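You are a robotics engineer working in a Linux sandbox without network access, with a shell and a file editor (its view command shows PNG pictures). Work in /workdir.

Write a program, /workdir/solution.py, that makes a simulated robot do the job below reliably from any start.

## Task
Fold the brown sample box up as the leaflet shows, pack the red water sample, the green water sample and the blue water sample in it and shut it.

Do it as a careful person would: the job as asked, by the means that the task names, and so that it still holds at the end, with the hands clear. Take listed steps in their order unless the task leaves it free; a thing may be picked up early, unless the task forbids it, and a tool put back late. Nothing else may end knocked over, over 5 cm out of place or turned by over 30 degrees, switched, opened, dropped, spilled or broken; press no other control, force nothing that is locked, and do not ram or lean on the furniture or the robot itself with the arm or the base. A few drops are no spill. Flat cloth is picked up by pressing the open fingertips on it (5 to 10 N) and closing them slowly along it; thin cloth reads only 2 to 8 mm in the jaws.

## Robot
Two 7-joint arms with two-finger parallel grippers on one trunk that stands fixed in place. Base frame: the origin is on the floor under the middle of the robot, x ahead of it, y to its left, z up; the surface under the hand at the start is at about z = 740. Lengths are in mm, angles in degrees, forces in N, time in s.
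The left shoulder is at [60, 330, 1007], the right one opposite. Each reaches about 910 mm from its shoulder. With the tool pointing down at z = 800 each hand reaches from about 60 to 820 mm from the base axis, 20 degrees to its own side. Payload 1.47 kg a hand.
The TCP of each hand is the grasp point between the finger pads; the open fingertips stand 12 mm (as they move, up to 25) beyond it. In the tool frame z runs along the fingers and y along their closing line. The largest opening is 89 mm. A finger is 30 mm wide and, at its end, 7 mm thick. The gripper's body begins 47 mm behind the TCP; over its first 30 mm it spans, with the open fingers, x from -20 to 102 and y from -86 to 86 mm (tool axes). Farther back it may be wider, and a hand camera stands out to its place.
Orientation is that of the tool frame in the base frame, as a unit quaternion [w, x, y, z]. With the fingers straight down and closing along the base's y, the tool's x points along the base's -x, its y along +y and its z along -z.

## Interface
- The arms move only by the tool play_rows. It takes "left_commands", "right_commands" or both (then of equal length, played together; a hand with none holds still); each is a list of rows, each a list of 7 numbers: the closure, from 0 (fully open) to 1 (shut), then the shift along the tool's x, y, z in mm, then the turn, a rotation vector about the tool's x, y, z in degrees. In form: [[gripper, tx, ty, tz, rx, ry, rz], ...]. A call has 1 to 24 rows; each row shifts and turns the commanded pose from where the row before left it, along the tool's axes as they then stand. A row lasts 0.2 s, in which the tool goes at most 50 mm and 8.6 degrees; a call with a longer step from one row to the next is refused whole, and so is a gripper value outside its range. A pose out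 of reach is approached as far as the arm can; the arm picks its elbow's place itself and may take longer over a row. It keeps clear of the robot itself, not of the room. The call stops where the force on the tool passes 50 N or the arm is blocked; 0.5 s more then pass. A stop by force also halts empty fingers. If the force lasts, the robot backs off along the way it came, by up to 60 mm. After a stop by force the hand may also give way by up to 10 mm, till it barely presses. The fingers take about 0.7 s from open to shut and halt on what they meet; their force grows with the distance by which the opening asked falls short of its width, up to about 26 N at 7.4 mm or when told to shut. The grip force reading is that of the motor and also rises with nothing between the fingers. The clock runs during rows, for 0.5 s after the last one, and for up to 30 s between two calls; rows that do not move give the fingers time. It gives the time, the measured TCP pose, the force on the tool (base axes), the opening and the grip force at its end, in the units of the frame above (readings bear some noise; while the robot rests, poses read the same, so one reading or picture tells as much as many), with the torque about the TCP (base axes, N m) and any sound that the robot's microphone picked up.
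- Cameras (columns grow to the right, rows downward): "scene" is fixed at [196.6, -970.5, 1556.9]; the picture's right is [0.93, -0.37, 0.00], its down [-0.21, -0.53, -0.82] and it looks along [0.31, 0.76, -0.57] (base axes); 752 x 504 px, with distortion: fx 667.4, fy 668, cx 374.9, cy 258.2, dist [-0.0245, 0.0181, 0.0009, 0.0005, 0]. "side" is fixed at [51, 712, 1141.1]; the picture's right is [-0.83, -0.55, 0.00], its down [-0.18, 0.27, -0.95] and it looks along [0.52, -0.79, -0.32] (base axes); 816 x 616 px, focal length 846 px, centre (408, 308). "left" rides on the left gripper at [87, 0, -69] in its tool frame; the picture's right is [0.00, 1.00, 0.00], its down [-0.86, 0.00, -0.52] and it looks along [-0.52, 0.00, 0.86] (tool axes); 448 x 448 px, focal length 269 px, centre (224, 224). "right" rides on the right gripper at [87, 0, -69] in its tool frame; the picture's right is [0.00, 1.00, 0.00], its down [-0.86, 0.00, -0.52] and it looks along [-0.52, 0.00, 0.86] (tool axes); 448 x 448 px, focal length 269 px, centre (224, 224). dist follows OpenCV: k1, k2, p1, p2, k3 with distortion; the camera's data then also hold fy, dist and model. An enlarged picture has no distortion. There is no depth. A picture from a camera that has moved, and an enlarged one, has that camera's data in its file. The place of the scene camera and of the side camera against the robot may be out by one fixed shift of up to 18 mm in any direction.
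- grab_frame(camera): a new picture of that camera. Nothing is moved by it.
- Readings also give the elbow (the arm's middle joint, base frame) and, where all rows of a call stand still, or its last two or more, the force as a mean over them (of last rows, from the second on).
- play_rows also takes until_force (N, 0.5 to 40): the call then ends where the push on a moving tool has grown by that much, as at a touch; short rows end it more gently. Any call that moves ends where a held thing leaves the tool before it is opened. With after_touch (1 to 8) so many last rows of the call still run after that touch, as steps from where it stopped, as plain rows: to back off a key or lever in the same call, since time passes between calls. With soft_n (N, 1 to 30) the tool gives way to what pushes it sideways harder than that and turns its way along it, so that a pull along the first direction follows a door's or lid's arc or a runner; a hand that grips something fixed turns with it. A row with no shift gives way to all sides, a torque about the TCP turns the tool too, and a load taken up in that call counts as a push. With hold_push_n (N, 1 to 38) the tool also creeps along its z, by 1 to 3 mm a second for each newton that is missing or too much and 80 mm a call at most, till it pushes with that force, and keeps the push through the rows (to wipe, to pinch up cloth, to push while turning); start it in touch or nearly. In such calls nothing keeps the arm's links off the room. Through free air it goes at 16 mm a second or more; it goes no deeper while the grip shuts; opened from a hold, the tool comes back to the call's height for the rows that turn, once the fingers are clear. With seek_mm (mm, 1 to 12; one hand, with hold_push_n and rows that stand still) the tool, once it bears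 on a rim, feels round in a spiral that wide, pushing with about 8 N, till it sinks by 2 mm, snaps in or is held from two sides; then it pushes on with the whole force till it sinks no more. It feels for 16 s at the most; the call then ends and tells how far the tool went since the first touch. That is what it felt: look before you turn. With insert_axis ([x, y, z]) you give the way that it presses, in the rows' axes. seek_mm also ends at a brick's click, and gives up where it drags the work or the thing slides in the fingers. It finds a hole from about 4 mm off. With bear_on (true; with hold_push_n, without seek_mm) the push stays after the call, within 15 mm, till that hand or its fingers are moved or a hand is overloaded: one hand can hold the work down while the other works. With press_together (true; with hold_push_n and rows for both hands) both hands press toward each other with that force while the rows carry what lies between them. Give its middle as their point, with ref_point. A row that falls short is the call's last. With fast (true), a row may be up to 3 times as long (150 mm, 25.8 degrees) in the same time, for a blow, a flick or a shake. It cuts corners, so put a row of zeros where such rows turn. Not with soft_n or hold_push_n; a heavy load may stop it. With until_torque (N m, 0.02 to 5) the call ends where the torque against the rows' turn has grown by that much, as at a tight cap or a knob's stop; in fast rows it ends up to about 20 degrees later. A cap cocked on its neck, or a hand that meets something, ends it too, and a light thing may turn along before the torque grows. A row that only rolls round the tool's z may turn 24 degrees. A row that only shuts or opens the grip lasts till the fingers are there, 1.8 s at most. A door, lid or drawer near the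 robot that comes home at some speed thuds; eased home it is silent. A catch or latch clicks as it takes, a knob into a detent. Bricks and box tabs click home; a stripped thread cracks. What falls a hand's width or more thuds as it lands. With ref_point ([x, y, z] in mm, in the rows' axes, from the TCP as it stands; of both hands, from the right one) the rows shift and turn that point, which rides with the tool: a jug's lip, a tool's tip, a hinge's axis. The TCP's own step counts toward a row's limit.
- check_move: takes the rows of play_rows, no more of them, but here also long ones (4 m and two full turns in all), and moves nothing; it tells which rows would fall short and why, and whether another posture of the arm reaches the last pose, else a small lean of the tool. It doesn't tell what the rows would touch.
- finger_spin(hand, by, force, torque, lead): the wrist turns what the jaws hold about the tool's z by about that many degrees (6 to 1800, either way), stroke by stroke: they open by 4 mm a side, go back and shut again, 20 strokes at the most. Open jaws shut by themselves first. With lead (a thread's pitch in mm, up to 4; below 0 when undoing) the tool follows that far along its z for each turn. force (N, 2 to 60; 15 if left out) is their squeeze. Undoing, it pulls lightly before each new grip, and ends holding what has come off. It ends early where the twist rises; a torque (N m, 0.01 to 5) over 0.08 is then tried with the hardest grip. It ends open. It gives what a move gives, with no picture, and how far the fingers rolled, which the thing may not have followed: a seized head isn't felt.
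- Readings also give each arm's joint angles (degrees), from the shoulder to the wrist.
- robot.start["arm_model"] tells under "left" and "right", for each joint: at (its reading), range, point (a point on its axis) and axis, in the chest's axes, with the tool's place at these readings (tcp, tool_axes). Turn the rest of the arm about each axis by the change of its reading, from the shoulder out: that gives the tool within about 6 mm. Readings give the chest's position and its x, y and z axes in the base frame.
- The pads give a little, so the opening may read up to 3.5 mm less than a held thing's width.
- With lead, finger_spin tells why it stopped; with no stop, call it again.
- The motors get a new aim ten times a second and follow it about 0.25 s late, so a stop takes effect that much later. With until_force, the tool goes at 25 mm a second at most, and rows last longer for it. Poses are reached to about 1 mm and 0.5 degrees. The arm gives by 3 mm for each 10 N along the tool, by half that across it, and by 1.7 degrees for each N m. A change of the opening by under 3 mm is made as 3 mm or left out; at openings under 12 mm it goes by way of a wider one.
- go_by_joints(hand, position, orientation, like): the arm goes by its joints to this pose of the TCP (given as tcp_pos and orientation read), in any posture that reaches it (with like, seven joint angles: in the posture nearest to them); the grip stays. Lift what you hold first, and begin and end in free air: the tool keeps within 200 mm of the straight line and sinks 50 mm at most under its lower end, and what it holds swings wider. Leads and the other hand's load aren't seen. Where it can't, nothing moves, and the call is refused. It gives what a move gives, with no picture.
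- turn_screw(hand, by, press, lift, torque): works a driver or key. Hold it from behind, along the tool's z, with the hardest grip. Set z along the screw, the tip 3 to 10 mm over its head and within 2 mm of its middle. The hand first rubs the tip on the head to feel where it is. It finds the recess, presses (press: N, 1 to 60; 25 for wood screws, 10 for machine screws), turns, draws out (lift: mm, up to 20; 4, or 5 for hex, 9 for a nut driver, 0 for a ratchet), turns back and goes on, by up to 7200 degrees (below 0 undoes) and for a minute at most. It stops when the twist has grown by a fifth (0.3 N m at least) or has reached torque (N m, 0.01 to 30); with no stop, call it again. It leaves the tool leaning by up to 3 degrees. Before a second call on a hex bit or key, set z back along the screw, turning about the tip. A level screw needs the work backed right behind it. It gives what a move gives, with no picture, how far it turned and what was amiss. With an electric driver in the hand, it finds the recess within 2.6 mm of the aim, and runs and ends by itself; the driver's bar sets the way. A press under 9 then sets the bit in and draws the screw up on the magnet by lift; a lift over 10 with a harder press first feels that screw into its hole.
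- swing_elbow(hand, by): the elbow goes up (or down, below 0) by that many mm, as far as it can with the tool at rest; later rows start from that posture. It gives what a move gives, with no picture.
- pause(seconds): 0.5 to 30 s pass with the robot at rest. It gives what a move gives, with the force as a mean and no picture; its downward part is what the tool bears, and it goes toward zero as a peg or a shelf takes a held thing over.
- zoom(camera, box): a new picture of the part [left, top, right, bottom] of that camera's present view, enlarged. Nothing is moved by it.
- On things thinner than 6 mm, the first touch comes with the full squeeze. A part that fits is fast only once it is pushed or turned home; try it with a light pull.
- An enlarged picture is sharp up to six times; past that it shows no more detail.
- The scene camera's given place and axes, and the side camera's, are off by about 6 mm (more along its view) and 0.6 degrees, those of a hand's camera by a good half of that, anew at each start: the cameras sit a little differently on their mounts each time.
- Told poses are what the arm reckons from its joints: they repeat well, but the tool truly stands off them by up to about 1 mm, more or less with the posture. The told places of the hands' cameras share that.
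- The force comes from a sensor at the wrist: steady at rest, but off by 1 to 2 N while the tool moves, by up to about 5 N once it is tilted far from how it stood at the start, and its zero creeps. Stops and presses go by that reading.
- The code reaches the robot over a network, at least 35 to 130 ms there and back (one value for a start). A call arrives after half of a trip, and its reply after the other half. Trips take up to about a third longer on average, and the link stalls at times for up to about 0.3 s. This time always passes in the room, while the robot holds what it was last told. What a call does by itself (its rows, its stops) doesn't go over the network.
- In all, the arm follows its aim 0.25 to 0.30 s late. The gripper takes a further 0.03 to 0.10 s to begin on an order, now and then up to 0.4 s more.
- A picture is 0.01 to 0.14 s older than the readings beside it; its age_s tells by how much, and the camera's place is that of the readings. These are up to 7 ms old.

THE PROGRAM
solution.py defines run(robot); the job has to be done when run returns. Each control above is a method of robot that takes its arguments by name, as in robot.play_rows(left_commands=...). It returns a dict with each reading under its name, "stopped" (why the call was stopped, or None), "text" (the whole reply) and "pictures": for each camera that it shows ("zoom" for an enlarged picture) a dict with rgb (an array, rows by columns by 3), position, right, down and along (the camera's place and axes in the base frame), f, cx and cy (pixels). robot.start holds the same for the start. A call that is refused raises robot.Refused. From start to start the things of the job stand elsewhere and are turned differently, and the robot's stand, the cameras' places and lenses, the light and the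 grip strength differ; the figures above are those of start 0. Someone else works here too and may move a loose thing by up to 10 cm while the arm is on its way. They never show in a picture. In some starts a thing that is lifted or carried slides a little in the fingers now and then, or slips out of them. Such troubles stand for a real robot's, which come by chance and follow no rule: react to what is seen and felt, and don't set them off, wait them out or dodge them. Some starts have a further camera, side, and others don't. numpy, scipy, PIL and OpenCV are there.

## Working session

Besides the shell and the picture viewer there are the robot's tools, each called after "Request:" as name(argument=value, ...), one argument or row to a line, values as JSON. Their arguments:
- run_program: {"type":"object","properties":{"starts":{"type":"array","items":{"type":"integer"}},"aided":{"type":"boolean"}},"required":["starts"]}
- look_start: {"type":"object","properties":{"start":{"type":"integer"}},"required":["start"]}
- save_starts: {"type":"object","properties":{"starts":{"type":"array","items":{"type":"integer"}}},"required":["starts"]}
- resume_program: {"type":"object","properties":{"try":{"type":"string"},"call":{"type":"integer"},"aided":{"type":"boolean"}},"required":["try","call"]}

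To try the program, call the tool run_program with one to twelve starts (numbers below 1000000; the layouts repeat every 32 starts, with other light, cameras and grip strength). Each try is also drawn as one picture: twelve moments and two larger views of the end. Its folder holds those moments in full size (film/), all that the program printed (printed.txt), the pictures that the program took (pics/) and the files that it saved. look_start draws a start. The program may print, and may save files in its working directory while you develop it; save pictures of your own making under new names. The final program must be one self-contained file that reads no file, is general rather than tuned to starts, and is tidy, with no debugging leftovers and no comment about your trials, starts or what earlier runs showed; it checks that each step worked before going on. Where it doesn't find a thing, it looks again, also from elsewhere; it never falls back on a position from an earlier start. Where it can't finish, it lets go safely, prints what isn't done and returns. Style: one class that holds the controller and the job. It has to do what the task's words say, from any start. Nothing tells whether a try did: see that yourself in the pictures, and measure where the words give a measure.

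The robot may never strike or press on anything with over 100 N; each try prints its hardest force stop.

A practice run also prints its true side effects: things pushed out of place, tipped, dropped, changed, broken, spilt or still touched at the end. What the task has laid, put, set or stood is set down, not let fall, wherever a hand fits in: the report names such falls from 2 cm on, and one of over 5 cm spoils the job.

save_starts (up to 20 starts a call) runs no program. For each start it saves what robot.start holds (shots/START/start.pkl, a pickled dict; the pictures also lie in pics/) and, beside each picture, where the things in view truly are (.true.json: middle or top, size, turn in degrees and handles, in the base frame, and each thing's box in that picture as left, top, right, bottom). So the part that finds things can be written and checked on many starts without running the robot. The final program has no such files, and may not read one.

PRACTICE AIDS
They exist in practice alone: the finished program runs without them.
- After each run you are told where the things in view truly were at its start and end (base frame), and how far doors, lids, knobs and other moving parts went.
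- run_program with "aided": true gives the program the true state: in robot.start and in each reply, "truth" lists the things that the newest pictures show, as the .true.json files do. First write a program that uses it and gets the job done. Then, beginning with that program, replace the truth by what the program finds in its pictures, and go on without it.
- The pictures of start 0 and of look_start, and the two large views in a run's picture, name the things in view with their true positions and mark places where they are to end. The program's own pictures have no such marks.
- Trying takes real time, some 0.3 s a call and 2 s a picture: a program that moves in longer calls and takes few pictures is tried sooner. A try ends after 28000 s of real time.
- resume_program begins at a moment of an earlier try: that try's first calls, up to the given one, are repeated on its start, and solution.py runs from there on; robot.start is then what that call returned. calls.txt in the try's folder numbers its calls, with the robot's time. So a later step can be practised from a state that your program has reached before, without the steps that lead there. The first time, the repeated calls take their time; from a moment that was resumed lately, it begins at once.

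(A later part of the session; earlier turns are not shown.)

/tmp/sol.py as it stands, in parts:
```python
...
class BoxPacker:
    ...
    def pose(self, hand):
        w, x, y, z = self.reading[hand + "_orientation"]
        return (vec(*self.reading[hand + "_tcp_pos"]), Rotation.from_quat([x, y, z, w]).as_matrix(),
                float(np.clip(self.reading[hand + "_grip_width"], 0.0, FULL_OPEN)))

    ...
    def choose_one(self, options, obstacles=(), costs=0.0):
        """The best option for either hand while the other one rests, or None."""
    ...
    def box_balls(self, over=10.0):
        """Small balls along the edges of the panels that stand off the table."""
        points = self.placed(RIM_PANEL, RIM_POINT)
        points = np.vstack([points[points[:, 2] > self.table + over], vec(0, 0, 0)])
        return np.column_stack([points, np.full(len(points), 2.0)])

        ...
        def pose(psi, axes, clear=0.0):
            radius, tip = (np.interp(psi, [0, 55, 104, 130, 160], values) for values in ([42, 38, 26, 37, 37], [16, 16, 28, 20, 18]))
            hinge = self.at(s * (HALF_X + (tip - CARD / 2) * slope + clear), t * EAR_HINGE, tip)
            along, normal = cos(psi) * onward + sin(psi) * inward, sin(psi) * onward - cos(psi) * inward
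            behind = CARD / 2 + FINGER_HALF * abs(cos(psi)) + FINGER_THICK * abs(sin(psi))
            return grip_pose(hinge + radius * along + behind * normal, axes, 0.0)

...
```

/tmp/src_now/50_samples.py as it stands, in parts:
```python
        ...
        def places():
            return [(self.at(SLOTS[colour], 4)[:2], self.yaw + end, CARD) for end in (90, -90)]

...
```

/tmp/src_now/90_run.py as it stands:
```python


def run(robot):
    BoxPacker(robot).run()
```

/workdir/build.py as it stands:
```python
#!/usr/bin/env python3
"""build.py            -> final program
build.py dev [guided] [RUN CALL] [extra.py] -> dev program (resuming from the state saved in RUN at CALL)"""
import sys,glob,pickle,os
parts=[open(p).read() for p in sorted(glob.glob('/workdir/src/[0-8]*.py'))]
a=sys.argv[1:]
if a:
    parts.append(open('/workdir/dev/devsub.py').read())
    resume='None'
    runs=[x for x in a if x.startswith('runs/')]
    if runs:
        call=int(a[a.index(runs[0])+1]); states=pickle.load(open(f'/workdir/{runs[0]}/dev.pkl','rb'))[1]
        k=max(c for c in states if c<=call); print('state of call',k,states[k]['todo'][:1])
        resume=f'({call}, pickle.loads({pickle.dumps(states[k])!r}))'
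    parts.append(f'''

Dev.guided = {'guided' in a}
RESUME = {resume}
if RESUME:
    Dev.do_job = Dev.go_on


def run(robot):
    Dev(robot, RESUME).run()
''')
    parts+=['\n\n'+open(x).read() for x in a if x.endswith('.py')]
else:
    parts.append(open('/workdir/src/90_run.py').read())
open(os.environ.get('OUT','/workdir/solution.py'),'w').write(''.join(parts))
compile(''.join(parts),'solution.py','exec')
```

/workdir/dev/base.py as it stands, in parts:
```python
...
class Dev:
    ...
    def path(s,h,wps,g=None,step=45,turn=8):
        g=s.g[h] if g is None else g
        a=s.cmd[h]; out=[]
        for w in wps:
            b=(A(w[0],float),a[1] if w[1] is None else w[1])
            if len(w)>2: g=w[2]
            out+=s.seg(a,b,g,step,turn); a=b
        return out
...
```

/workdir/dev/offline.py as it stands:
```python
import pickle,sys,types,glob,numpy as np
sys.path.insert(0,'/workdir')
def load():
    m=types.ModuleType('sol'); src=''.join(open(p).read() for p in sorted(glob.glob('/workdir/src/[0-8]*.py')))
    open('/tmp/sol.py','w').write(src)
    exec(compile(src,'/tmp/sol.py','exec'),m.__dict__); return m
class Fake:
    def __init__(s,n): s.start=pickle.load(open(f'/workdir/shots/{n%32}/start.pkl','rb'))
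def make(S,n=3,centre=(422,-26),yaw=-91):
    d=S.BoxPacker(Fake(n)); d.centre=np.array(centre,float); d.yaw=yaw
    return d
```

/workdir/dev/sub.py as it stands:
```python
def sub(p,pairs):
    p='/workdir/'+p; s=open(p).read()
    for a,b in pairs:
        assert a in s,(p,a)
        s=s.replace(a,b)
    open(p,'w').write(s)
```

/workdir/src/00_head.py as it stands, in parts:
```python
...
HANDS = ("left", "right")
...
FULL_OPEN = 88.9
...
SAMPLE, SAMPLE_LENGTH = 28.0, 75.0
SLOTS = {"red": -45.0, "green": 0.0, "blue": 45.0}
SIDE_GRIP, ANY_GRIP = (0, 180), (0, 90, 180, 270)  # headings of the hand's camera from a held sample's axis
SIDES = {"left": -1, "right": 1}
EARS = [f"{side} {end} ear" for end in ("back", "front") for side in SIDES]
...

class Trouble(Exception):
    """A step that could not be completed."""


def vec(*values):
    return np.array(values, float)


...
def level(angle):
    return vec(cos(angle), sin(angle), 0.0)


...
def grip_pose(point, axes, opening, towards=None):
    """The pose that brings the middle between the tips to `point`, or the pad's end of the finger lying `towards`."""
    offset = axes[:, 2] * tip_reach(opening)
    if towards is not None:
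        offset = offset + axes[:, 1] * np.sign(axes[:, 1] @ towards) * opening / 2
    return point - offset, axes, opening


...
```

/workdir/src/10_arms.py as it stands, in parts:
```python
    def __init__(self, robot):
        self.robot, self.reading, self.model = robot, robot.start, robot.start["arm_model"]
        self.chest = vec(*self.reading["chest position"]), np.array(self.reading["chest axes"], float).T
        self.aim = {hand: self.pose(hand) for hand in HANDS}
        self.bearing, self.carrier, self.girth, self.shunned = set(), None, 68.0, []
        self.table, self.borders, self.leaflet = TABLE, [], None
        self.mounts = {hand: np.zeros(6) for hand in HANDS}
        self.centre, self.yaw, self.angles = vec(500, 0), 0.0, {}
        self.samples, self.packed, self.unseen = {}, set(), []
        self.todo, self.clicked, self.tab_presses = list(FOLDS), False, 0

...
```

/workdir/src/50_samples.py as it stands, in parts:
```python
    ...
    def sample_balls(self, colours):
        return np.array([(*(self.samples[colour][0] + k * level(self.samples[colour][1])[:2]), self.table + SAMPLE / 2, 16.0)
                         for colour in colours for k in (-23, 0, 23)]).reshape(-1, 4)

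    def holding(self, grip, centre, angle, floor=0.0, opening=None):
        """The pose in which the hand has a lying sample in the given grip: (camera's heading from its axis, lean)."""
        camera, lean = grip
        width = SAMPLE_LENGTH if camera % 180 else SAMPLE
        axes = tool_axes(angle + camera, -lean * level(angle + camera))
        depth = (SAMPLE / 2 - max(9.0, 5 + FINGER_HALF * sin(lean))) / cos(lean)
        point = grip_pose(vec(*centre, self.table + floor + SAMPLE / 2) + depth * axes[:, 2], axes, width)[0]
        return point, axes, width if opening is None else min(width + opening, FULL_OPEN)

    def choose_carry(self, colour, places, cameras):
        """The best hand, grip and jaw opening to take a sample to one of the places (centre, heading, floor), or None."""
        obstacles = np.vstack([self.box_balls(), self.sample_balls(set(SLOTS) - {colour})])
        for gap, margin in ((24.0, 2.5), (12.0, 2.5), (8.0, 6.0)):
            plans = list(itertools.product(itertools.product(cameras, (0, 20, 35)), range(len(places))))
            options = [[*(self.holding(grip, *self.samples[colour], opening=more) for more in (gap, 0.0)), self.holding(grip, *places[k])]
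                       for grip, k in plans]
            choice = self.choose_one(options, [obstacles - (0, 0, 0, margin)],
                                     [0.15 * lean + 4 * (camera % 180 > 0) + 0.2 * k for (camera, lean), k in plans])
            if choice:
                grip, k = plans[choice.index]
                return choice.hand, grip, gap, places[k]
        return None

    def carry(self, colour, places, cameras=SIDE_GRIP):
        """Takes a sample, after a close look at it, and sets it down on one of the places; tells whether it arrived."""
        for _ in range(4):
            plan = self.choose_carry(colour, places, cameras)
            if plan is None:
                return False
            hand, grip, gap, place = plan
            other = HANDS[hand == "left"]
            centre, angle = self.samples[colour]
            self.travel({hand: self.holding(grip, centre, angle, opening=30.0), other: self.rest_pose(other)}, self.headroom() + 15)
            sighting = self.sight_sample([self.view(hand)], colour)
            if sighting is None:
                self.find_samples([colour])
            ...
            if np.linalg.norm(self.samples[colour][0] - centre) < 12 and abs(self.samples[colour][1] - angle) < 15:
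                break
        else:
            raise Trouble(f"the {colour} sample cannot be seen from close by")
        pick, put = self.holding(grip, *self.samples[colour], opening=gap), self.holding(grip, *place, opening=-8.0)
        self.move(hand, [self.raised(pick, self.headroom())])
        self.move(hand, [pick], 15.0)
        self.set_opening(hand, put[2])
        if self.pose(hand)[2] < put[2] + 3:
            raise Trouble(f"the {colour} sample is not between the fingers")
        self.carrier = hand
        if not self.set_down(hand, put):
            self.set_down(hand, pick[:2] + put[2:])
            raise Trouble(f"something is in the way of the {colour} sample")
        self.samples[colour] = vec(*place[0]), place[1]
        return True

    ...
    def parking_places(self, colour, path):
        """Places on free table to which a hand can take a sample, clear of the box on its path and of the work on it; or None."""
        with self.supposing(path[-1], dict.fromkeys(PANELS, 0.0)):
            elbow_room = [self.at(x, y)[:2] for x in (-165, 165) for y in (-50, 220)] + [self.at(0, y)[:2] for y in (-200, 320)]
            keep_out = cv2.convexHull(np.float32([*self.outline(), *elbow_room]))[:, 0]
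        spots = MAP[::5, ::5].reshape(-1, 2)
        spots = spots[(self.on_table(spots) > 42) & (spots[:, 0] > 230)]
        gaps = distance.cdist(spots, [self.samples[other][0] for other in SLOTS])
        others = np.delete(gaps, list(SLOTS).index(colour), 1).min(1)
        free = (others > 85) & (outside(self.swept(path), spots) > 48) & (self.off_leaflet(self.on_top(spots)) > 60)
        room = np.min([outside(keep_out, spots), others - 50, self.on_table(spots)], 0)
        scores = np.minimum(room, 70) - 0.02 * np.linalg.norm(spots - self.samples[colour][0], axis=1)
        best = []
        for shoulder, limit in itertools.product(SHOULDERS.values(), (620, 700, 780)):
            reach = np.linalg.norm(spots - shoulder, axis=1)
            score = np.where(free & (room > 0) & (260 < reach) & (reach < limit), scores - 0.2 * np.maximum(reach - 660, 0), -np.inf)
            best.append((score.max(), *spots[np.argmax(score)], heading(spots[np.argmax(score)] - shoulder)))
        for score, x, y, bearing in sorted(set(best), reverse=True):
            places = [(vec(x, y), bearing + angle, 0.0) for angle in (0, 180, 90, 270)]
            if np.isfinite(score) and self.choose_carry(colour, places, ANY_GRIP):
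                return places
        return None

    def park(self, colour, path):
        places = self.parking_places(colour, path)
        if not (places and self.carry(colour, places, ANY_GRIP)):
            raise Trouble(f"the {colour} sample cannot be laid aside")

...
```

```bash
cd /workdir; awk 'length>130 {print FILENAME":"FNR": "$0}' src/*.py; cat exp/faults.py; grep -E "##" runs/064_start3081/log.txt | tail -62 | cut -c1-190
```

```text
src/10_arms.py:345:         """Brings the hands over their goals, at least `height` above the table all the way; where room is tight they feel their way."""
src/10_arms.py:357:                     stop = self.play({hand: self.between(self.aim[hand], [track[k] for k in rows], degrees=8.3) for hand, track in tracks.items()},
src/25_see.py:15:             for pixel, depth, radius in zip(self.project(view, balls[:, :3]), (balls[:, :3] - view.position) @ view.axes[:, 2], balls[:, 3]):
src/25_see.py:17:                     cv2.circle(view.clear, tuple(int(v) for v in pixel), int(view.f * (radius + 6) / (depth - 0.3 * radius)), 0, -1)
src/25_see.py:49:             good = (pick(mask, pixels + 2 * outward) + pick(mask, pixels + 5 * outward) < 0.2) & (pick(mask, pixels - 2 * outward) > 0.5)
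src/25_see.py:82:         loose = [name for name, angle in self.angles.items() if abs(angle) > 5 and ("wall top" in self.todo or name not in LOCKED)]
src/25_see.py:96:                     matches.append((view, panels, points, pixels + offsets[:, None] * outward, outward, np.clip(strength / 0.2, 0, 1)))
src/25_see.py:137:         points, ahead = (np.einsum("nij,nj->ni", rotations[panels], flat[edge]) + shifts[panels] for flat in (RIM_POINT, RIM_POINT + 6 * RIM_WAY))
src/25_see.py:163:             angles = max(trials, key=lambda trial: self.rim_match(views, dict(zip(creases, trial)))[0] - 0.4 * np.minimum(np.abs(trial - first), 25).sum())
src/25_see.py:224:         outward = (edges / lengths[:, None])[edge, ::-1] * (1, -1) * (1 + spread * view.f / np.linalg.norm(points[0] - view.position))
src/25_see.py:233:         matches = np.array([[self.sample_match(view, tint, centres, angle, floor, reach / 10) for angle in angles] for view, tint in tinted])
src/25_see.py:261:         """The cells of the map where the view shows an edge beside box and samples, its slope, and whether it is brown on white."""
src/25_see.py:265:         light, warmth = (slope_of(self.from_above(view, cv2.GaussianBlur(image, (0, 0), 0.8))) for image in (view.light, view.warmth))
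src/25_see.py:299:         """Finds the table's edges beside the box and before it: long straight lines, beyond the samples, on which the views agree."""
src/25_see.py:301:         least = [max([0.0] + [(centre - self.centre) @ level(angle)[:2] for centre, _ in self.samples.values()]) + 14 for angle in angles]
src/30_fold.py:100:                     load = turn(a * UP) @ vec(np.interp(a, [0, 15], [BITE, grip]) + more, -np.interp(a, [0, 10, 40], [0, 2.5, 4]), 0)
src/30_fold.py:113:         self.move(hand, [self.pad_pose(lane, reach + 10, max(0.8 * reach, self.aim[hand][0][2] - self.pad_pose(lane, 0, -3)[0][2]))], 12.0)
src/30_fold.py:125:             table = [(np.degrees(np.arcsin(12.5 / reach)), 15, 70), (50, 18, 60), (100, 18, 30), (angle, 10 if angle < 150 else 4, 30)]
src/30_fold.py:136:         options = [[self.pad_pose(lane, reach + 7, 60 if start > 20 else 5), self.pad_pose(lane, reach + 14, 14), *bend(lane)[::-7]]
src/30_fold.py:152:             radius, tip = (np.interp(psi, [0, 55, 104, 130, 160], values) for values in ([42, 38, 26, 37, 37], [16, 16, 28, 20, 18]))
src/30_fold.py:194:             return [self.push_pose(lane, [reach], row[:1], *row[1:]) for row in self.stages([(15, 15, 70), (50, 20, 80), (96, 22, 80)], 8.0)]
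src/30_fold.py:230:             return [[self.tip_pose(self.at(-1.2 * x, -64.3 + (0, -2, 2)[self.tab_presses % 3], 56), self.way(-np.sign(x) * sin(aside), cos(aside)), lean, camera)]
src/40_lid.py:27:             return grip_pose(point + FINGER_HALF * (cos(lean) * out - sin(lean) * UP), tool_axes(self.yaw + 90 + camera, lean * out), 0.0)
src/40_lid.py:58:         lean = min(np.interp(slope, [90, 130], [34, 30]), np.degrees(np.arcsin(min(1.0, (14 + 80 * sin(max(slope, 90))) / opening))))
src/40_lid.py:128:         So the shut hand pushes at the lid's crease and opens along the lid; the other backs the box, then creases the flap anew."""
src/50_samples.py:25:             options = [[*(self.holding(grip, *self.samples[colour], opening=more) for more in (gap, 0.0)), self.holding(grip, *places[k])]
src/50_samples.py:43:             self.travel({hand: self.holding(grip, centre, angle, opening=30.0), other: self.rest_pose(other)}, self.headroom() + 15)
src/50_samples.py:95:             score = np.where(free & (room > 0) & (260 < reach) & (reach < limit), scores - 0.2 * np.maximum(reach - 660, 0), -np.inf)
src/50_samples.py:124:         return colour not in self.unseen and abs(across - SLOTS[colour]) < 14 and -12 < along < 26 and abs(cos(angle - self.yaw)) < sin(15)
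src/70_job.py:99:             if gap_between(choice.balls, self.sample_balls([colour])) < 6 or outside(self.outline(), [self.samples[colour][0]]) < 0:
src/70_job.py:178:             undone = [f"folding the {name}" for name in self.todo] + [f"packing the {colour} sample" for colour in self.loose_samples()]
class Faulty(Dev):
    def __init__(self, robot, resume=None):
        super().__init__(robot, resume)
        self.rng = np.random.default_rng(int(abs(robot.start["left_tcp_pos"][0]) * 10))
        names = list(FOLDS)
        self.moves = {names[self.rng.integers(0, 6)], names[self.rng.integers(6, 12)], names[self.rng.integers(12, 14)]}
        self.faults = dict(zip(self.rng.permutation(list(SLOTS)), ("sample", "box", "slip")))
        self.bad_tuck = self.rng.random() < 0.5
        self.slip = False
        self.log("## FAULTS", self.moves, self.faults, self.bad_tuck)

    def jolt(self):
        return self.rng.uniform(30, 100) * level(self.rng.uniform(0, 360))[:2], self.rng.uniform(-25, 25)

    def move_box(self):
        shift, swing = self.jolt()
        self.centre, self.yaw = self.centre + shift, self.yaw + swing
        self.samples.update({colour: self.slots(colour)[0][:2] for colour in self.packed})
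        self.log("## FAULT box", shift, round(swing))

    def fold(self, name):
        global TUCK
        if name in self.moves:
            self.moves.discard(name)
            for _ in range(8):
                with self.supposing():
                    self.move_box()
                    place, good = (self.centre, self.yaw), self.ease(0) > 2 and all(outside(self.outline(), self.sample_balls(self.loose_samples())[:, :2]) > 40)
                if good:
                    self.centre, self.yaw = place
                    self.log("## FAULT applied")
                    break
        elif name == "lid" and self.bad_tuck:
            self.bad_tuck, TUCK = False, -8.0
            self.log("## FAULT tuck")
        try:
            super().fold(name)
        finally:
            TUCK = 7.0

    def pack(self, colour):
        fault = self.faults.pop(colour, None)
        if fault == "box":
            self.move_box()
        if fault == "sample":
            shift, swing = self.jolt()
            self.samples[colour] = self.samples[colour][0] + shift, self.samples[colour][1] + swing
            self.log("## FAULT sample", shift, round(swing))
        self.slip = fault == "slip"
        super().pack(colour)

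    def set_down(self, hand, pose):
        if self.slip:
            self.slip = False
            share = self.rng.choice([0.0, 0.5, 1.0])
            point, axes, opening = self.aim[hand]
            self.travel({hand: pose if share == 1 else (point + share * (pose[0] - point), axes, opening)}, self.headroom() - 8, gentle=True)
            self.set_opening(hand, opening + 20)
            self.set_opening(hand, opening)
            self.log("## FAULT slip", share)
        return super().set_down(hand, pose)


def run(robot):
    Faulty(robot, RESUME).run()
[366 707s] ####  slide the box
[366 707s] ####  pack the red sample
[366 707s] ## carry red (array([621.2, 178.1]), np.float64(-15.0)) -> (array([664.6,  31.2]), np.float64(-120.41586557910429))
[366 707s] ## grip ('left', (0, 0), 8.0)
[375 723s] ## FAULT slip 0.5
[376 726s] ## TROUBLE the sample has slipped out
[386 742s] ## check3 0.38  at [628.3  60.6] -210.4  err [ 1.6 -0.5] -0.3  true Ls=90 Rs=91 Lf=90 Rf=90 Lb=90 Rb=88 A=89 B=87 C=92 Lw=94 Rw=95 F=53
[386 742s] ## carry red (array([643.5,  89.8]), np.float64(-11.0)) -> (array([665. ,  34.4]), np.float64(-120.40463522648682))
[386 742s] ## grip None
[386 742s] ## carried False (array([643.5,  89.8]), np.float64(-11.0))
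[386 742s] ## grip ('right', (90, 20), 24.0)
[386 742s] ## carry red (array([643.5,  89.8]), np.float64(-11.0)) -> (array([ 660., -280.]), 4.763641690726178)
[386 742s] ## grip ('right', (90, 20), 24.0)
[391 754s] ## STOP stopped in row 1 (right hand): the held thing left the tool; the commanded pose is now the measured one
[391 754s] ## TROUBLE the red sample is not between the fingers
[403 773s] ## check3 0.38  at [604.2  62.7] -207.0  err [ 1.5 -0.4] 0.0  true Ls=90 Rs=91 Lf=90 Rf=90 Lb=90 Rb=88 A=89 B=87 C=92 Lw=94 Rw=95 F=53
[403 773s] ## carry red (array([657.4,  78.5]), np.float64(-21.0)) -> (array([642.5,  38.8]), np.float64(-116.95389398848985))
[403 773s] ## grip None
[403 773s] ## carried False (array([657.4,  78.5]), np.float64(-21.0))
[403 773s] ## grip ('right', (90, 20), 24.0)
[403 773s] ## carry red (array([657.4,  78.5]), np.float64(-21.0)) -> (array([ 660., -280.]), 4.763641690726178)
[403 773s] ## grip ('right', (90, 20), 24.0)
[415 801s] ## carried True (array([ 660., -280.]), 4.763641690726178)
[415 801s] ## carry red (array([ 660., -280.]), 4.763641690726178) -> (array([642.5,  38.8]), np.float64(-116.95389398848985))
[415 801s] ## grip ('right', (0, 0), 24.0)
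[427 825s] ## carried True (array([642.5,  38.8]), np.float64(-116.95389398848985))
[431 829s] ## LOST -0.17
[435 836s] ## LOST -0.16
[438 844s] ## UNTWIST [16.6 17.7  4.2 80.1 -1.1 82.1 40.7] [ 61.9  23.9 -60.   83.8  20.7  84.1  21.6] [16.6 17.7  4.2 80.1 -1.1 82.1 40.7] [-16.  -46.6  -0.3 146.1  -0.2  80.5   4. ]
[450 861s] ## check5 0.36  at [611.6  75.9] 62.9  err [ 1.6 -1. ] -0.1  true Ls=90 Rs=91 Lf=90 Rf=90 Lb=89 Rb=88 A=89 B=83 C=96 Lw=94 Rw=95 F=52
[450 861s] ## carry red (array([630.7,  26.4]), np.float64(60.0)) -> (array([587.5,  37.7]), np.float64(152.89088244715703))
[450 861s] ## grip None
[450 861s] ## carried False (array([630.7,  26.4]), np.float64(60.0))
[450 861s] ## grip ('right', (90, 0), 8.0)
[450 861s] ## carry red (array([630.7,  26.4]), np.float64(60.0)) -> (array([ 640., -160.]), 16.336042889718467)
[450 861s] ## grip ('right', (90, 0), 8.0)
[462 888s] ## carried True (array([ 640., -160.]), 16.336042889718467)
[462 888s] ## carry red (array([ 640., -160.]), 16.336042889718467) -> (array([587.5,  37.7]), np.float64(152.89088244715703))
[462 888s] ## grip ('right', (0, 0), 24.0)
[474 912s] ## carried True (array([587.5,  37.7]), np.float64(152.89088244715703))
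[478 917s] ## LOST -0.22
[481 922s] ## LOST -0.22
[491 942s] ## check5 0.37  at [527.6  19. ] 152.7  err [ 1.3 -0.3] 0.1  true Ls=90 Rs=91 Lf=90 Rf=90 Lb=89 Rb=88 A=89 B=81 C=98 Lw=94 Rw=94 F=52
[491 942s] ## carry red (array([583.8,  30.6]), np.float64(-30.0)) -> (array([565.8,  -5.2]), np.float64(242.71730134823508))
[491 942s] ## grip None
[491 942s] ## carried False (array([583.8,  30.6]), np.float64(-30.0))
[491 942s] ## grip ('right', (90, 0), 24.0)
[491 942s] ## carry red (array([583.8,  30.6]), np.float64(-30.0)) -> (array([ 700., -180.]), 13.19061071220685)
[491 942s] ## grip ('right', (90, 0), 24.0)
[504 968s] ## carried True (array([ 700., -180.]), 13.19061071220685)
[504 968s] ## carry red (array([ 700., -180.]), 13.19061071220685) -> (array([565.8,  -5.2]), np.float64(242.71730134823508))
[504 968s] ## grip ('right', (0, 0), 24.0)
[512 985s] ## TROUBLE the sample has slipped out
[517 996s] ## UNTWIST [-62.3 -40.6  69.5 107.1  37.4  89.6  91.3] [ 120.1   33.5 -129.   119.4   25.4   84.3   72.9] [-16.4 -46.6   0.1 146.1   0.1  80.4  73.8] [-16.2 -46.3  -0.1 145.9  -0.
[521 999s] ## LOST -0.28
[524 1005s] ## LOST -0.28
[527 1009s] ## LOST -0.28
[530 1014s] ## LOST -0.28
[533 1020s] ## LOST -0.28
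[536 1026s] ## LOST -0.28
[536 1026s] ## CRASH Traceback (most recent call last):
[538 1033s] ## END ['back wall', 'lid']
```

```bash
cd /workdir; for r in runs/074_*; do echo "$r: $(grep -E '## survey' $r/log.txt | cut -d' ' -f5-9) | $(grep -E '## table' $r/log.txt | sed 's/.*{//; s/np.float64//g; s/array//g; s/[()]//g' | cut -c1-150) | agree min $(grep agreement $r/log.txt | awk '{print $5}' | sort -n | head -1) shift max $(grep agreement $r/log.txt | awk '{print $6}' | sort -n | tail -1)"; done; python3 - <<'EOF'
import glob,re,collections
W=collections.defaultdict(list)
for f in sorted(glob.glob('/workdir/runs/0[67][1-4]_*/log.txt')):
    on=False
    for l in open(f):
        if '## carry' in l: on=True
        if '## carried' in l or 'TROUBLE' in l: on=False
        m=re.search(r' w ([\d.]+) ([\d.]+) g ([\d.]+)',l)
        if on and m and m[2] in('20.0','67.0'): W[m[2]].append(float(m[1]))
import numpy as np
for k,v in W.items(): print(k,len(v),np.percentile(v,[0,1,5,25,50,75,95,99,100]))
EOF
```

```text
runs/074_start4097: at [582.4 -13. ] -136.0 | 'red': [ 575.1, -259.5], 62.0, 'green': [386.7, -74.8], -109.0, 'blue': [616.2, 219.5], 133.0} | agree min 0.6 shift max 2.8
runs/074_start4098: at [375.2 -26. ] -85.6 | 'red': [ 433.2, -240.5], 103.0, 'green': [ 569.1, -222.6], -174.0, 'blue': [533.5, 206.1], -144.0} | agree min 0.5 shift max 3.2
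runs/074_start4100: at [614.9  80.2] -141.5 | 'red': [ 667.5, -202.1], -6.0, 'green': [429.3,  26.5], -92.0, 'blue': [716.7, 216.8], 114.0} | agree min 0.32 shift max 4.0
runs/074_start4101: at [521.1  -5.9] -124.1 | 'red': [ 385.3, -164.7], 150.0, 'green': [ 503.4, -282.5], -84.0, 'blue': [753.6,  49.5], 22.0} | agree min 0.46 shift max 2.7
runs/074_start4102: at [489.6  -6.4] -122.4 | 'red': [ 330.2, -158.1], 178.0, 'green': [ 419.2, -204.1], -120.0, 'blue': [567.2, 172.5], 49.0} | agree min 0.29 shift max 2.7
runs/074_start4104: at [525.4 -63.8] -134.6  | 'red': [ 439.2, -218.9], 114.0, 'green': [ 517.7, -293.2], 86.0, 'blue': [738. , 126.1], -71.0} | agree min 0.5 shift max 2.5
runs/074_start4105: at [585.6  28.8] -120.1 | 'red': [ 480.5, -119. ], 105.0, 'green': [ 604.1, -195.4], -7.0, 'blue': [748.2, 161.9], -118.0} | agree min 0.22 shift max 2.3
runs/074_start4107: at [499.9 -94.7] -121.3  | 'red': [ 388.8, -240.7], 52.0, 'green': [ 519.1, -299.8], -17.0, 'blue': [767.4,  17.6], -127.0} | agree min 0.27 shift max 6.4
runs/074_start4119: at [350.9 -26.3] -97.0  | 'red': [ 400. , -200.2], -112.0, 'green': [ 515.4, -211.9], 137.0, 'blue': [395.5, 227.8], 174.0} | agree min 0.54 shift max 3.1
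runs/074_start4124: at [404.8 -20.2] -95.1  | 'red': [ 388.8, -246.2], -4.0, 'green': [ 483.4, -252.8], -19.0, 'blue': [415.7, 208.5], 0.0} | agree min 0.44 shift max 3.6
runs/074_start4125: at [ 602.3 -153.5] 57.3 | 'red': [ 512.5, -333.3], 54.0, 'green': [ 383.8, -239. ], 107.0, 'blue': [695.4,  69.5], -52.0} | agree min 0.61 shift max 2.3
runs/074_start4126: at [393.  -27.2] -82.1 | 'red': [ 396.1, -198.6], 143.0, 'green': [ 542. , -186.7], -24.0, 'blue': [415.6, 200.4], -66.0} | agree min 0.38 shift max 5.4
20.0 1166 [20.    20.325 27.9   27.9   28.    28.1   28.1   28.535 37.2  ]
67.0 36 [69.5   71.355 74.8   75.1   75.2   78.1   78.1   78.1   78.1  ]
```

```bash
cd /workdir; python3 - <<'EOF'
import glob,re,collections
import numpy as np
first=collections.defaultdict(list)
for f in sorted(glob.glob('/workdir/runs/0[567]*/log.txt')):
    on=False
    for l in open(f):
        if '## carry' in l: on=True; seq=[]
        if on and ('## carried' in l or 'TROUBLE' in l):
            on=False
            if seq:
                first[seq[0][1]].append(seq[0][0])
                ref=float(seq[0][1])+8
                if max(abs(s[0]-ref) for s in seq)>0.5: print(f[14:-8],l[:40].strip(),seq[0][1],[s[0] for s in seq])
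        m=re.search(r' w ([\d.]+) ([\d.]+) g ([\d.]+)',l)
        if on and m and m[2] in('20.0','67.0'): seq.append((float(m[1]),m[2]))
for k,v in first.items(): print(k,len(v),np.percentile(v,[0,1,5,25,50,75,95,99,100]))
EOF
```

```text
050_start4 [89 170s] ## carried True (array([696., 67.0 [75.6, 75.6, 75.6, 75.6, 75.6]
050_start4 [207 312s] ## carried True (array([728., 67.0 [76.0, 76.0, 76.0, 76.0, 76.0]
064_start3075 [424 764s] ## TROUBLE the sample has sli 20.0 [28.0, 28.0, 28.0, 20.0, 20.0]
064_start3081 [376 726s] ## TROUBLE the sample has sli 20.0 [27.9, 27.9, 27.9, 20.0, 20.0]
064_start3081 [391 754s] ## TROUBLE the red sample is 67.0 [69.5]
064_start3081 [415 801s] ## carried True (array([ 660. 67.0 [78.1, 78.1, 78.1, 78.1, 78.1]
064_start3081 [427 825s] ## carried True (array([642.5 20.0 [37.2, 37.2, 37.2, 37.2, 37.2]
064_start3081 [462 888s] ## carried True (array([ 640. 67.0 [78.1, 78.1, 78.1, 78.1, 77.7]
064_start3081 [474 912s] ## carried True (array([587.5 20.0 [37.2, 37.2, 37.2, 37.2, 37.2]
064_start3081 [504 968s] ## carried True (array([ 700. 67.0 [78.1, 78.1, 78.1, 78.1, 78.1]
064_start3081 [512 985s] ## TROUBLE the sample has sli 20.0 [24.4, 20.5, 20.5]
064_start3083 [406 745s] ## TROUBLE the sample has sli 20.0 [28.1, 28.1, 28.1, 20.0, 20.0]
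064_start3095 [563 1083s] ## TROUBLE the sample has sl 20.0 [28.1, 28.1, 28.1, 20.0, 20.0]
064_start3101 [448 830s] ## TROUBLE the sample has sli 20.0 [28.0, 28.0, 28.0, 20.0, 20.0]
064_start3102 [463 822s] ## TROUBLE the sample has sli 20.0 [28.1, 28.1, 28.1, 20.0, 20.0]
074_start4124 [236 431s] ## carried True (array([640., 20.0 [28.6, 28.6, 27.9, 27.9, 27.9]
20.0 409 [24.4 27.9 27.9 27.9 28.1 28.1 28.2 28.5 37.2]
67.0 16 [69.5  70.28 73.4  75.1  75.2  75.7  78.1  78.1  78.1 ]
```

```bash
cd /workdir; cat dev/dry.py | head -70; python3 build.py; (OMP_NUM_THREADS=1 python3 dev/dry.py $(seq 0 15) > /tmp/dryA0.txt 2>&1 & OMP_NUM_THREADS=1 python3 dev/dry.py $(seq 16 31) > /tmp/dryA1.txt 2>&1; wait); grep -v "The box is" /tmp/dryA0.txt /tmp/dryA1.txt | cut -d: -f2-
```

```text
"""runs the job against a kinematic fake, to catch plain errors"""
import os,sys,time,pickle; sys.path.insert(0,'/workdir/dev')
import offline, numpy as np
from scipy.spatial.transform import Rotation as R
S=offline.load(); SC=pickle.load(open('/workdir/dev/scenes.pkl','rb'))
class Robot(offline.Fake):
    class Refused(Exception): pass
    def init(s,d): s.d=d; s.p={h:list(d.pose(h)) for h in S.HANDS}; s.t=0; s.f={h:0 for h in S.HANDS}; s.n=0; s.worst=99
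    def reply(s,stop=None):
        r={'stopped':stop,'text':'heard: click','time_s':s.t}; s.n+=1
        for h,(p,a,w) in s.p.items():
            j,pp,m=s.d.inverse(h,[(p,a,w)]); s.worst=min(s.worst,m[0])
            if m[0]<0: print('   out of reach',h,p.round(),m.round(),s.d.todo[:1])
            r.update({h+'_tcp_pos':p,h+'_orientation':np.roll(R.from_matrix(a).as_quat(),1),h+'_grip_width':w+5*(15<w<22 or 66<w<68),h+'_ft_force':[0,0,s.f[h]],h+'_joint angles':j[0],h+'_gripper_force':0,h+'_elbow':pp[0,3]})
        return r
    def swing_elbow(s,**k): return s.reply()
    def pause(s,seconds): s.t+=seconds; return s.reply()
    def play_rows(s,fast=False,until_force=None,hold_push_n=0,**k):
        for h in S.HANDS:
            rows=k.get(h+'_commands')
            if rows:
                assert len(rows)<=24; s.f[h]=hold_push_n; n=len(rows)
                for g,*r in rows:
                    assert np.linalg.norm(r[:3])<=50*(1+2*fast) and np.linalg.norm(r[3:])<=8.6*(1+2*fast),r
                    p,a,_=s.p[h]; s.p[h]=[p+a@r[:3],a@S.turn(r[3:]),(1-g)*S.FULL_OPEN]
        s.t+=0.5+0.2*n
        return s.reply('stopped in row 1' if until_force and n<7 else None)
class Dry(S.BoxPacker):
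    def survey(s): s.look(1,(500,-30))
    def view(s,h): return None
    def is_packed(s,c): return s.in_slot(c)
    def fit_box(s,*a,**k): return 1
    def note_samples(s,*a): return []
    def check_box(s,*a,**k): s.look(0)
    seen=()
    def is_folded(s,n):
        if os.environ.get('FAIL') and n not in s.seen:
            s.seen+=(n,); s.check_box(); f=np.float64(os.environ['FAIL']); s.angles={**s.angles,**{k:s.angles.get(k,0)+f*(a-s.angles.get(k,0)) for k,a in S.FOLDS[n][0].items()}}; return False
        s.check_box(); s.angles={**s.angles,**S.FOLDS[n][0],**(S.LOCKED if n=='wall top' else {})}; return True
    def sight_sample(s,v,c,*a): return s.samples[c]
    def catch_edge(s,h,lane,*a,**k): return lane
    def carry(s,c,pl,*a):
        r=super().carry(c,pl,*a); out.append(f"{'park' if a else 'pack'}{c[0]}{'' if r else 'FAIL'}"+(str(s.samples[c][0].round()) if a else '')); return r
    def drag(s,p,*a): super().drag(p,*a); out.append("sq" if a else f"DRAG@{13-len(s.todo)+2}{p[-1].round()}")
    def bear_down(s,h,f): super().bear_down(h,f)
    def fold(s,n): super().fold(n); M.append(round(s.ease(0)))
for n in map(int,sys.argv[1:]):
    r=Robot(n); d=Dry(r); r.init(d); d.__dict__.update(SC[n]); t=time.time(); out=[]; M=[]; d.run(); print(n,' '.join(out).replace('. ',',').replace('.]',']').replace('[ ','[').replace('  ',''),'minM',min(M,default=0),'cpu',round(time.time()-t),flush=True)
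Still running in the background as job /tmp/bash_jobs.1000/77cbb90ad282 (pid 15695).
```

```bash
cd /workdir; cat > /tmp/e.py <<'EOF'
import sys; sys.path.insert(0,'dev')
from sub import sub
sub('src/00_head.py',[
('SIDE_GRIP, ANY_GRIP = (0, 180), (0, 90, 180, 270)  # headings of the hand\'s camera from a held sample\'s axis\n',
 '''# Grips on a lying sample: the heading of the hand's camera from its axis, and how far the hand leans and stands back.
SIDE_GRIPS = list(itertools.product((0, 180), (0, 20, 35), (0,)))
ALL_GRIPS = SIDE_GRIPS + list(itertools.product((90, 270), (0, 20, 35), (0, 9)))
'''),
('''        self.aim = {hand: self.pose(hand) for hand in HANDS}
''','''        self.aim, self.rows_done = {hand: self.pose(hand) for hand in HANDS}, 0
''') if False else ('class Trouble','class Trouble'),
])
sub('src/50_samples.py',[
('''in the given grip: (camera's heading from its axis, lean)."""
        camera, lean = grip
''','''in the given grip."""
        camera, lean, back = grip
'''),
('''        point = grip_pose(vec(*centre, self.table + floor + SAMPLE / 2) + depth * axes[:, 2], axes, width)[0]
        return point, axes, width if opening is None else min(width + opening, FULL_OPEN)
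''','''        middle = vec(*centre, self.table + floor + SAMPLE / 2) - back * level(angle + camera)
        return grip_pose(middle + depth * axes[:, 2], axes, width)[0], axes, min(width + opening, FULL_OPEN)
'''),
('floor=0.0, opening=None):','floor=0.0, opening=0.0):'),
('''    def choose_carry(self, colour, places, cameras):''','''    def choose_carry(self, colour, places, grips):'''),
('''        obstacles = np.vstack([self.box_balls(), self.sample_balls(set(SLOTS) - {colour})])
        for gap, margin in ((24.0, 2.5), (12.0, 2.5), (8.0, 6.0)):
            plans = list(itertools.product(itertools.product(cameras, (0, 20, 35)), range(len(places))))
            options = [[*(self.holding(grip, *self.samples[colour], opening=more) for more in (gap, 0.0)), self.holding(grip, *places[k])]
                       for grip, k in plans]
            choice = self.choose_one(options, [obstacles - (0, 0, 0, margin)],
                                     [0.15 * lean + 4 * (camera % 180 > 0) + 0.2 * k for (camera, lean), k in plans])
''','''        walls = [self.box_balls() - (0, 0, depth, 0) for depth in (0, 14, 28)]
        obstacles = np.vstack([*walls, self.sample_balls(set(SLOTS) - {colour})])
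        plans, sample = list(itertools.product(grips, range(len(places)))), self.samples[colour]
        costs = [0.15 * lean + 4 * (camera % 180 > 0) + back + 0.2 * k for (camera, lean, back), k in plans]
        for gap, margin in ((24.0, 2.5), (12.0, 2.5), (8.0, 6.0)):
            options = [[self.holding(grip, *sample, opening=gap), self.holding(grip, *sample), self.holding(grip, *places[k])]
                       for grip, k in plans]
            choice = self.choose_one(options, [obstacles - (0, 0, 0, margin)], costs)
'''),
('def carry(self, colour, places, cameras=SIDE_GRIP):','def carry(self, colour, places, grips=SIDE_GRIPS):'),
('self.choose_carry(colour, places, cameras)\n','self.choose_carry(colour, places, grips)\n'),
('''        if self.pose(hand)[2] < put[2] + 3:
            raise Trouble(f"the {colour} sample is not between the fingers")
''','''        if not -5.0 < self.pose(hand)[2] - self.holding(grip, *place)[2] < 2.2:
            raise Trouble(f"what is between the fingers is not as wide as the {colour} sample")
'''),
('self.choose_carry(colour, places, ANY_GRIP)','self.choose_carry(colour, places, ALL_GRIPS)'),
('self.carry(colour, places, ANY_GRIP)','self.carry(colour, places, ALL_GRIPS)'),
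])
EOF
python3 /tmp/e.py; grep -n "rows_done" src/*.py; grep -n "ANY_GRIP\|SIDE_GRIP\b" src/*.py dev/*.py exp/*.py; cat dev/sub.py
```

```text
src/10_arms.py:45:                self.rows_done = first + (int(row.group(1)) if row else len(rows))
src/10_arms.py:47:                    self.aim[hand] = self.pose(hand)[:2] + (track[min(self.rows_done, len(track)) - 1][2],)
src/10_arms.py:60:            track = track[min(self.rows_done, len(track) - 1):]
def sub(p,pairs):
    p='/workdir/'+p; s=open(p).read()
    for a,b in pairs:
        assert a in s,(p,a)
        s=s.replace(a,b)
    open(p,'w').write(s)
```

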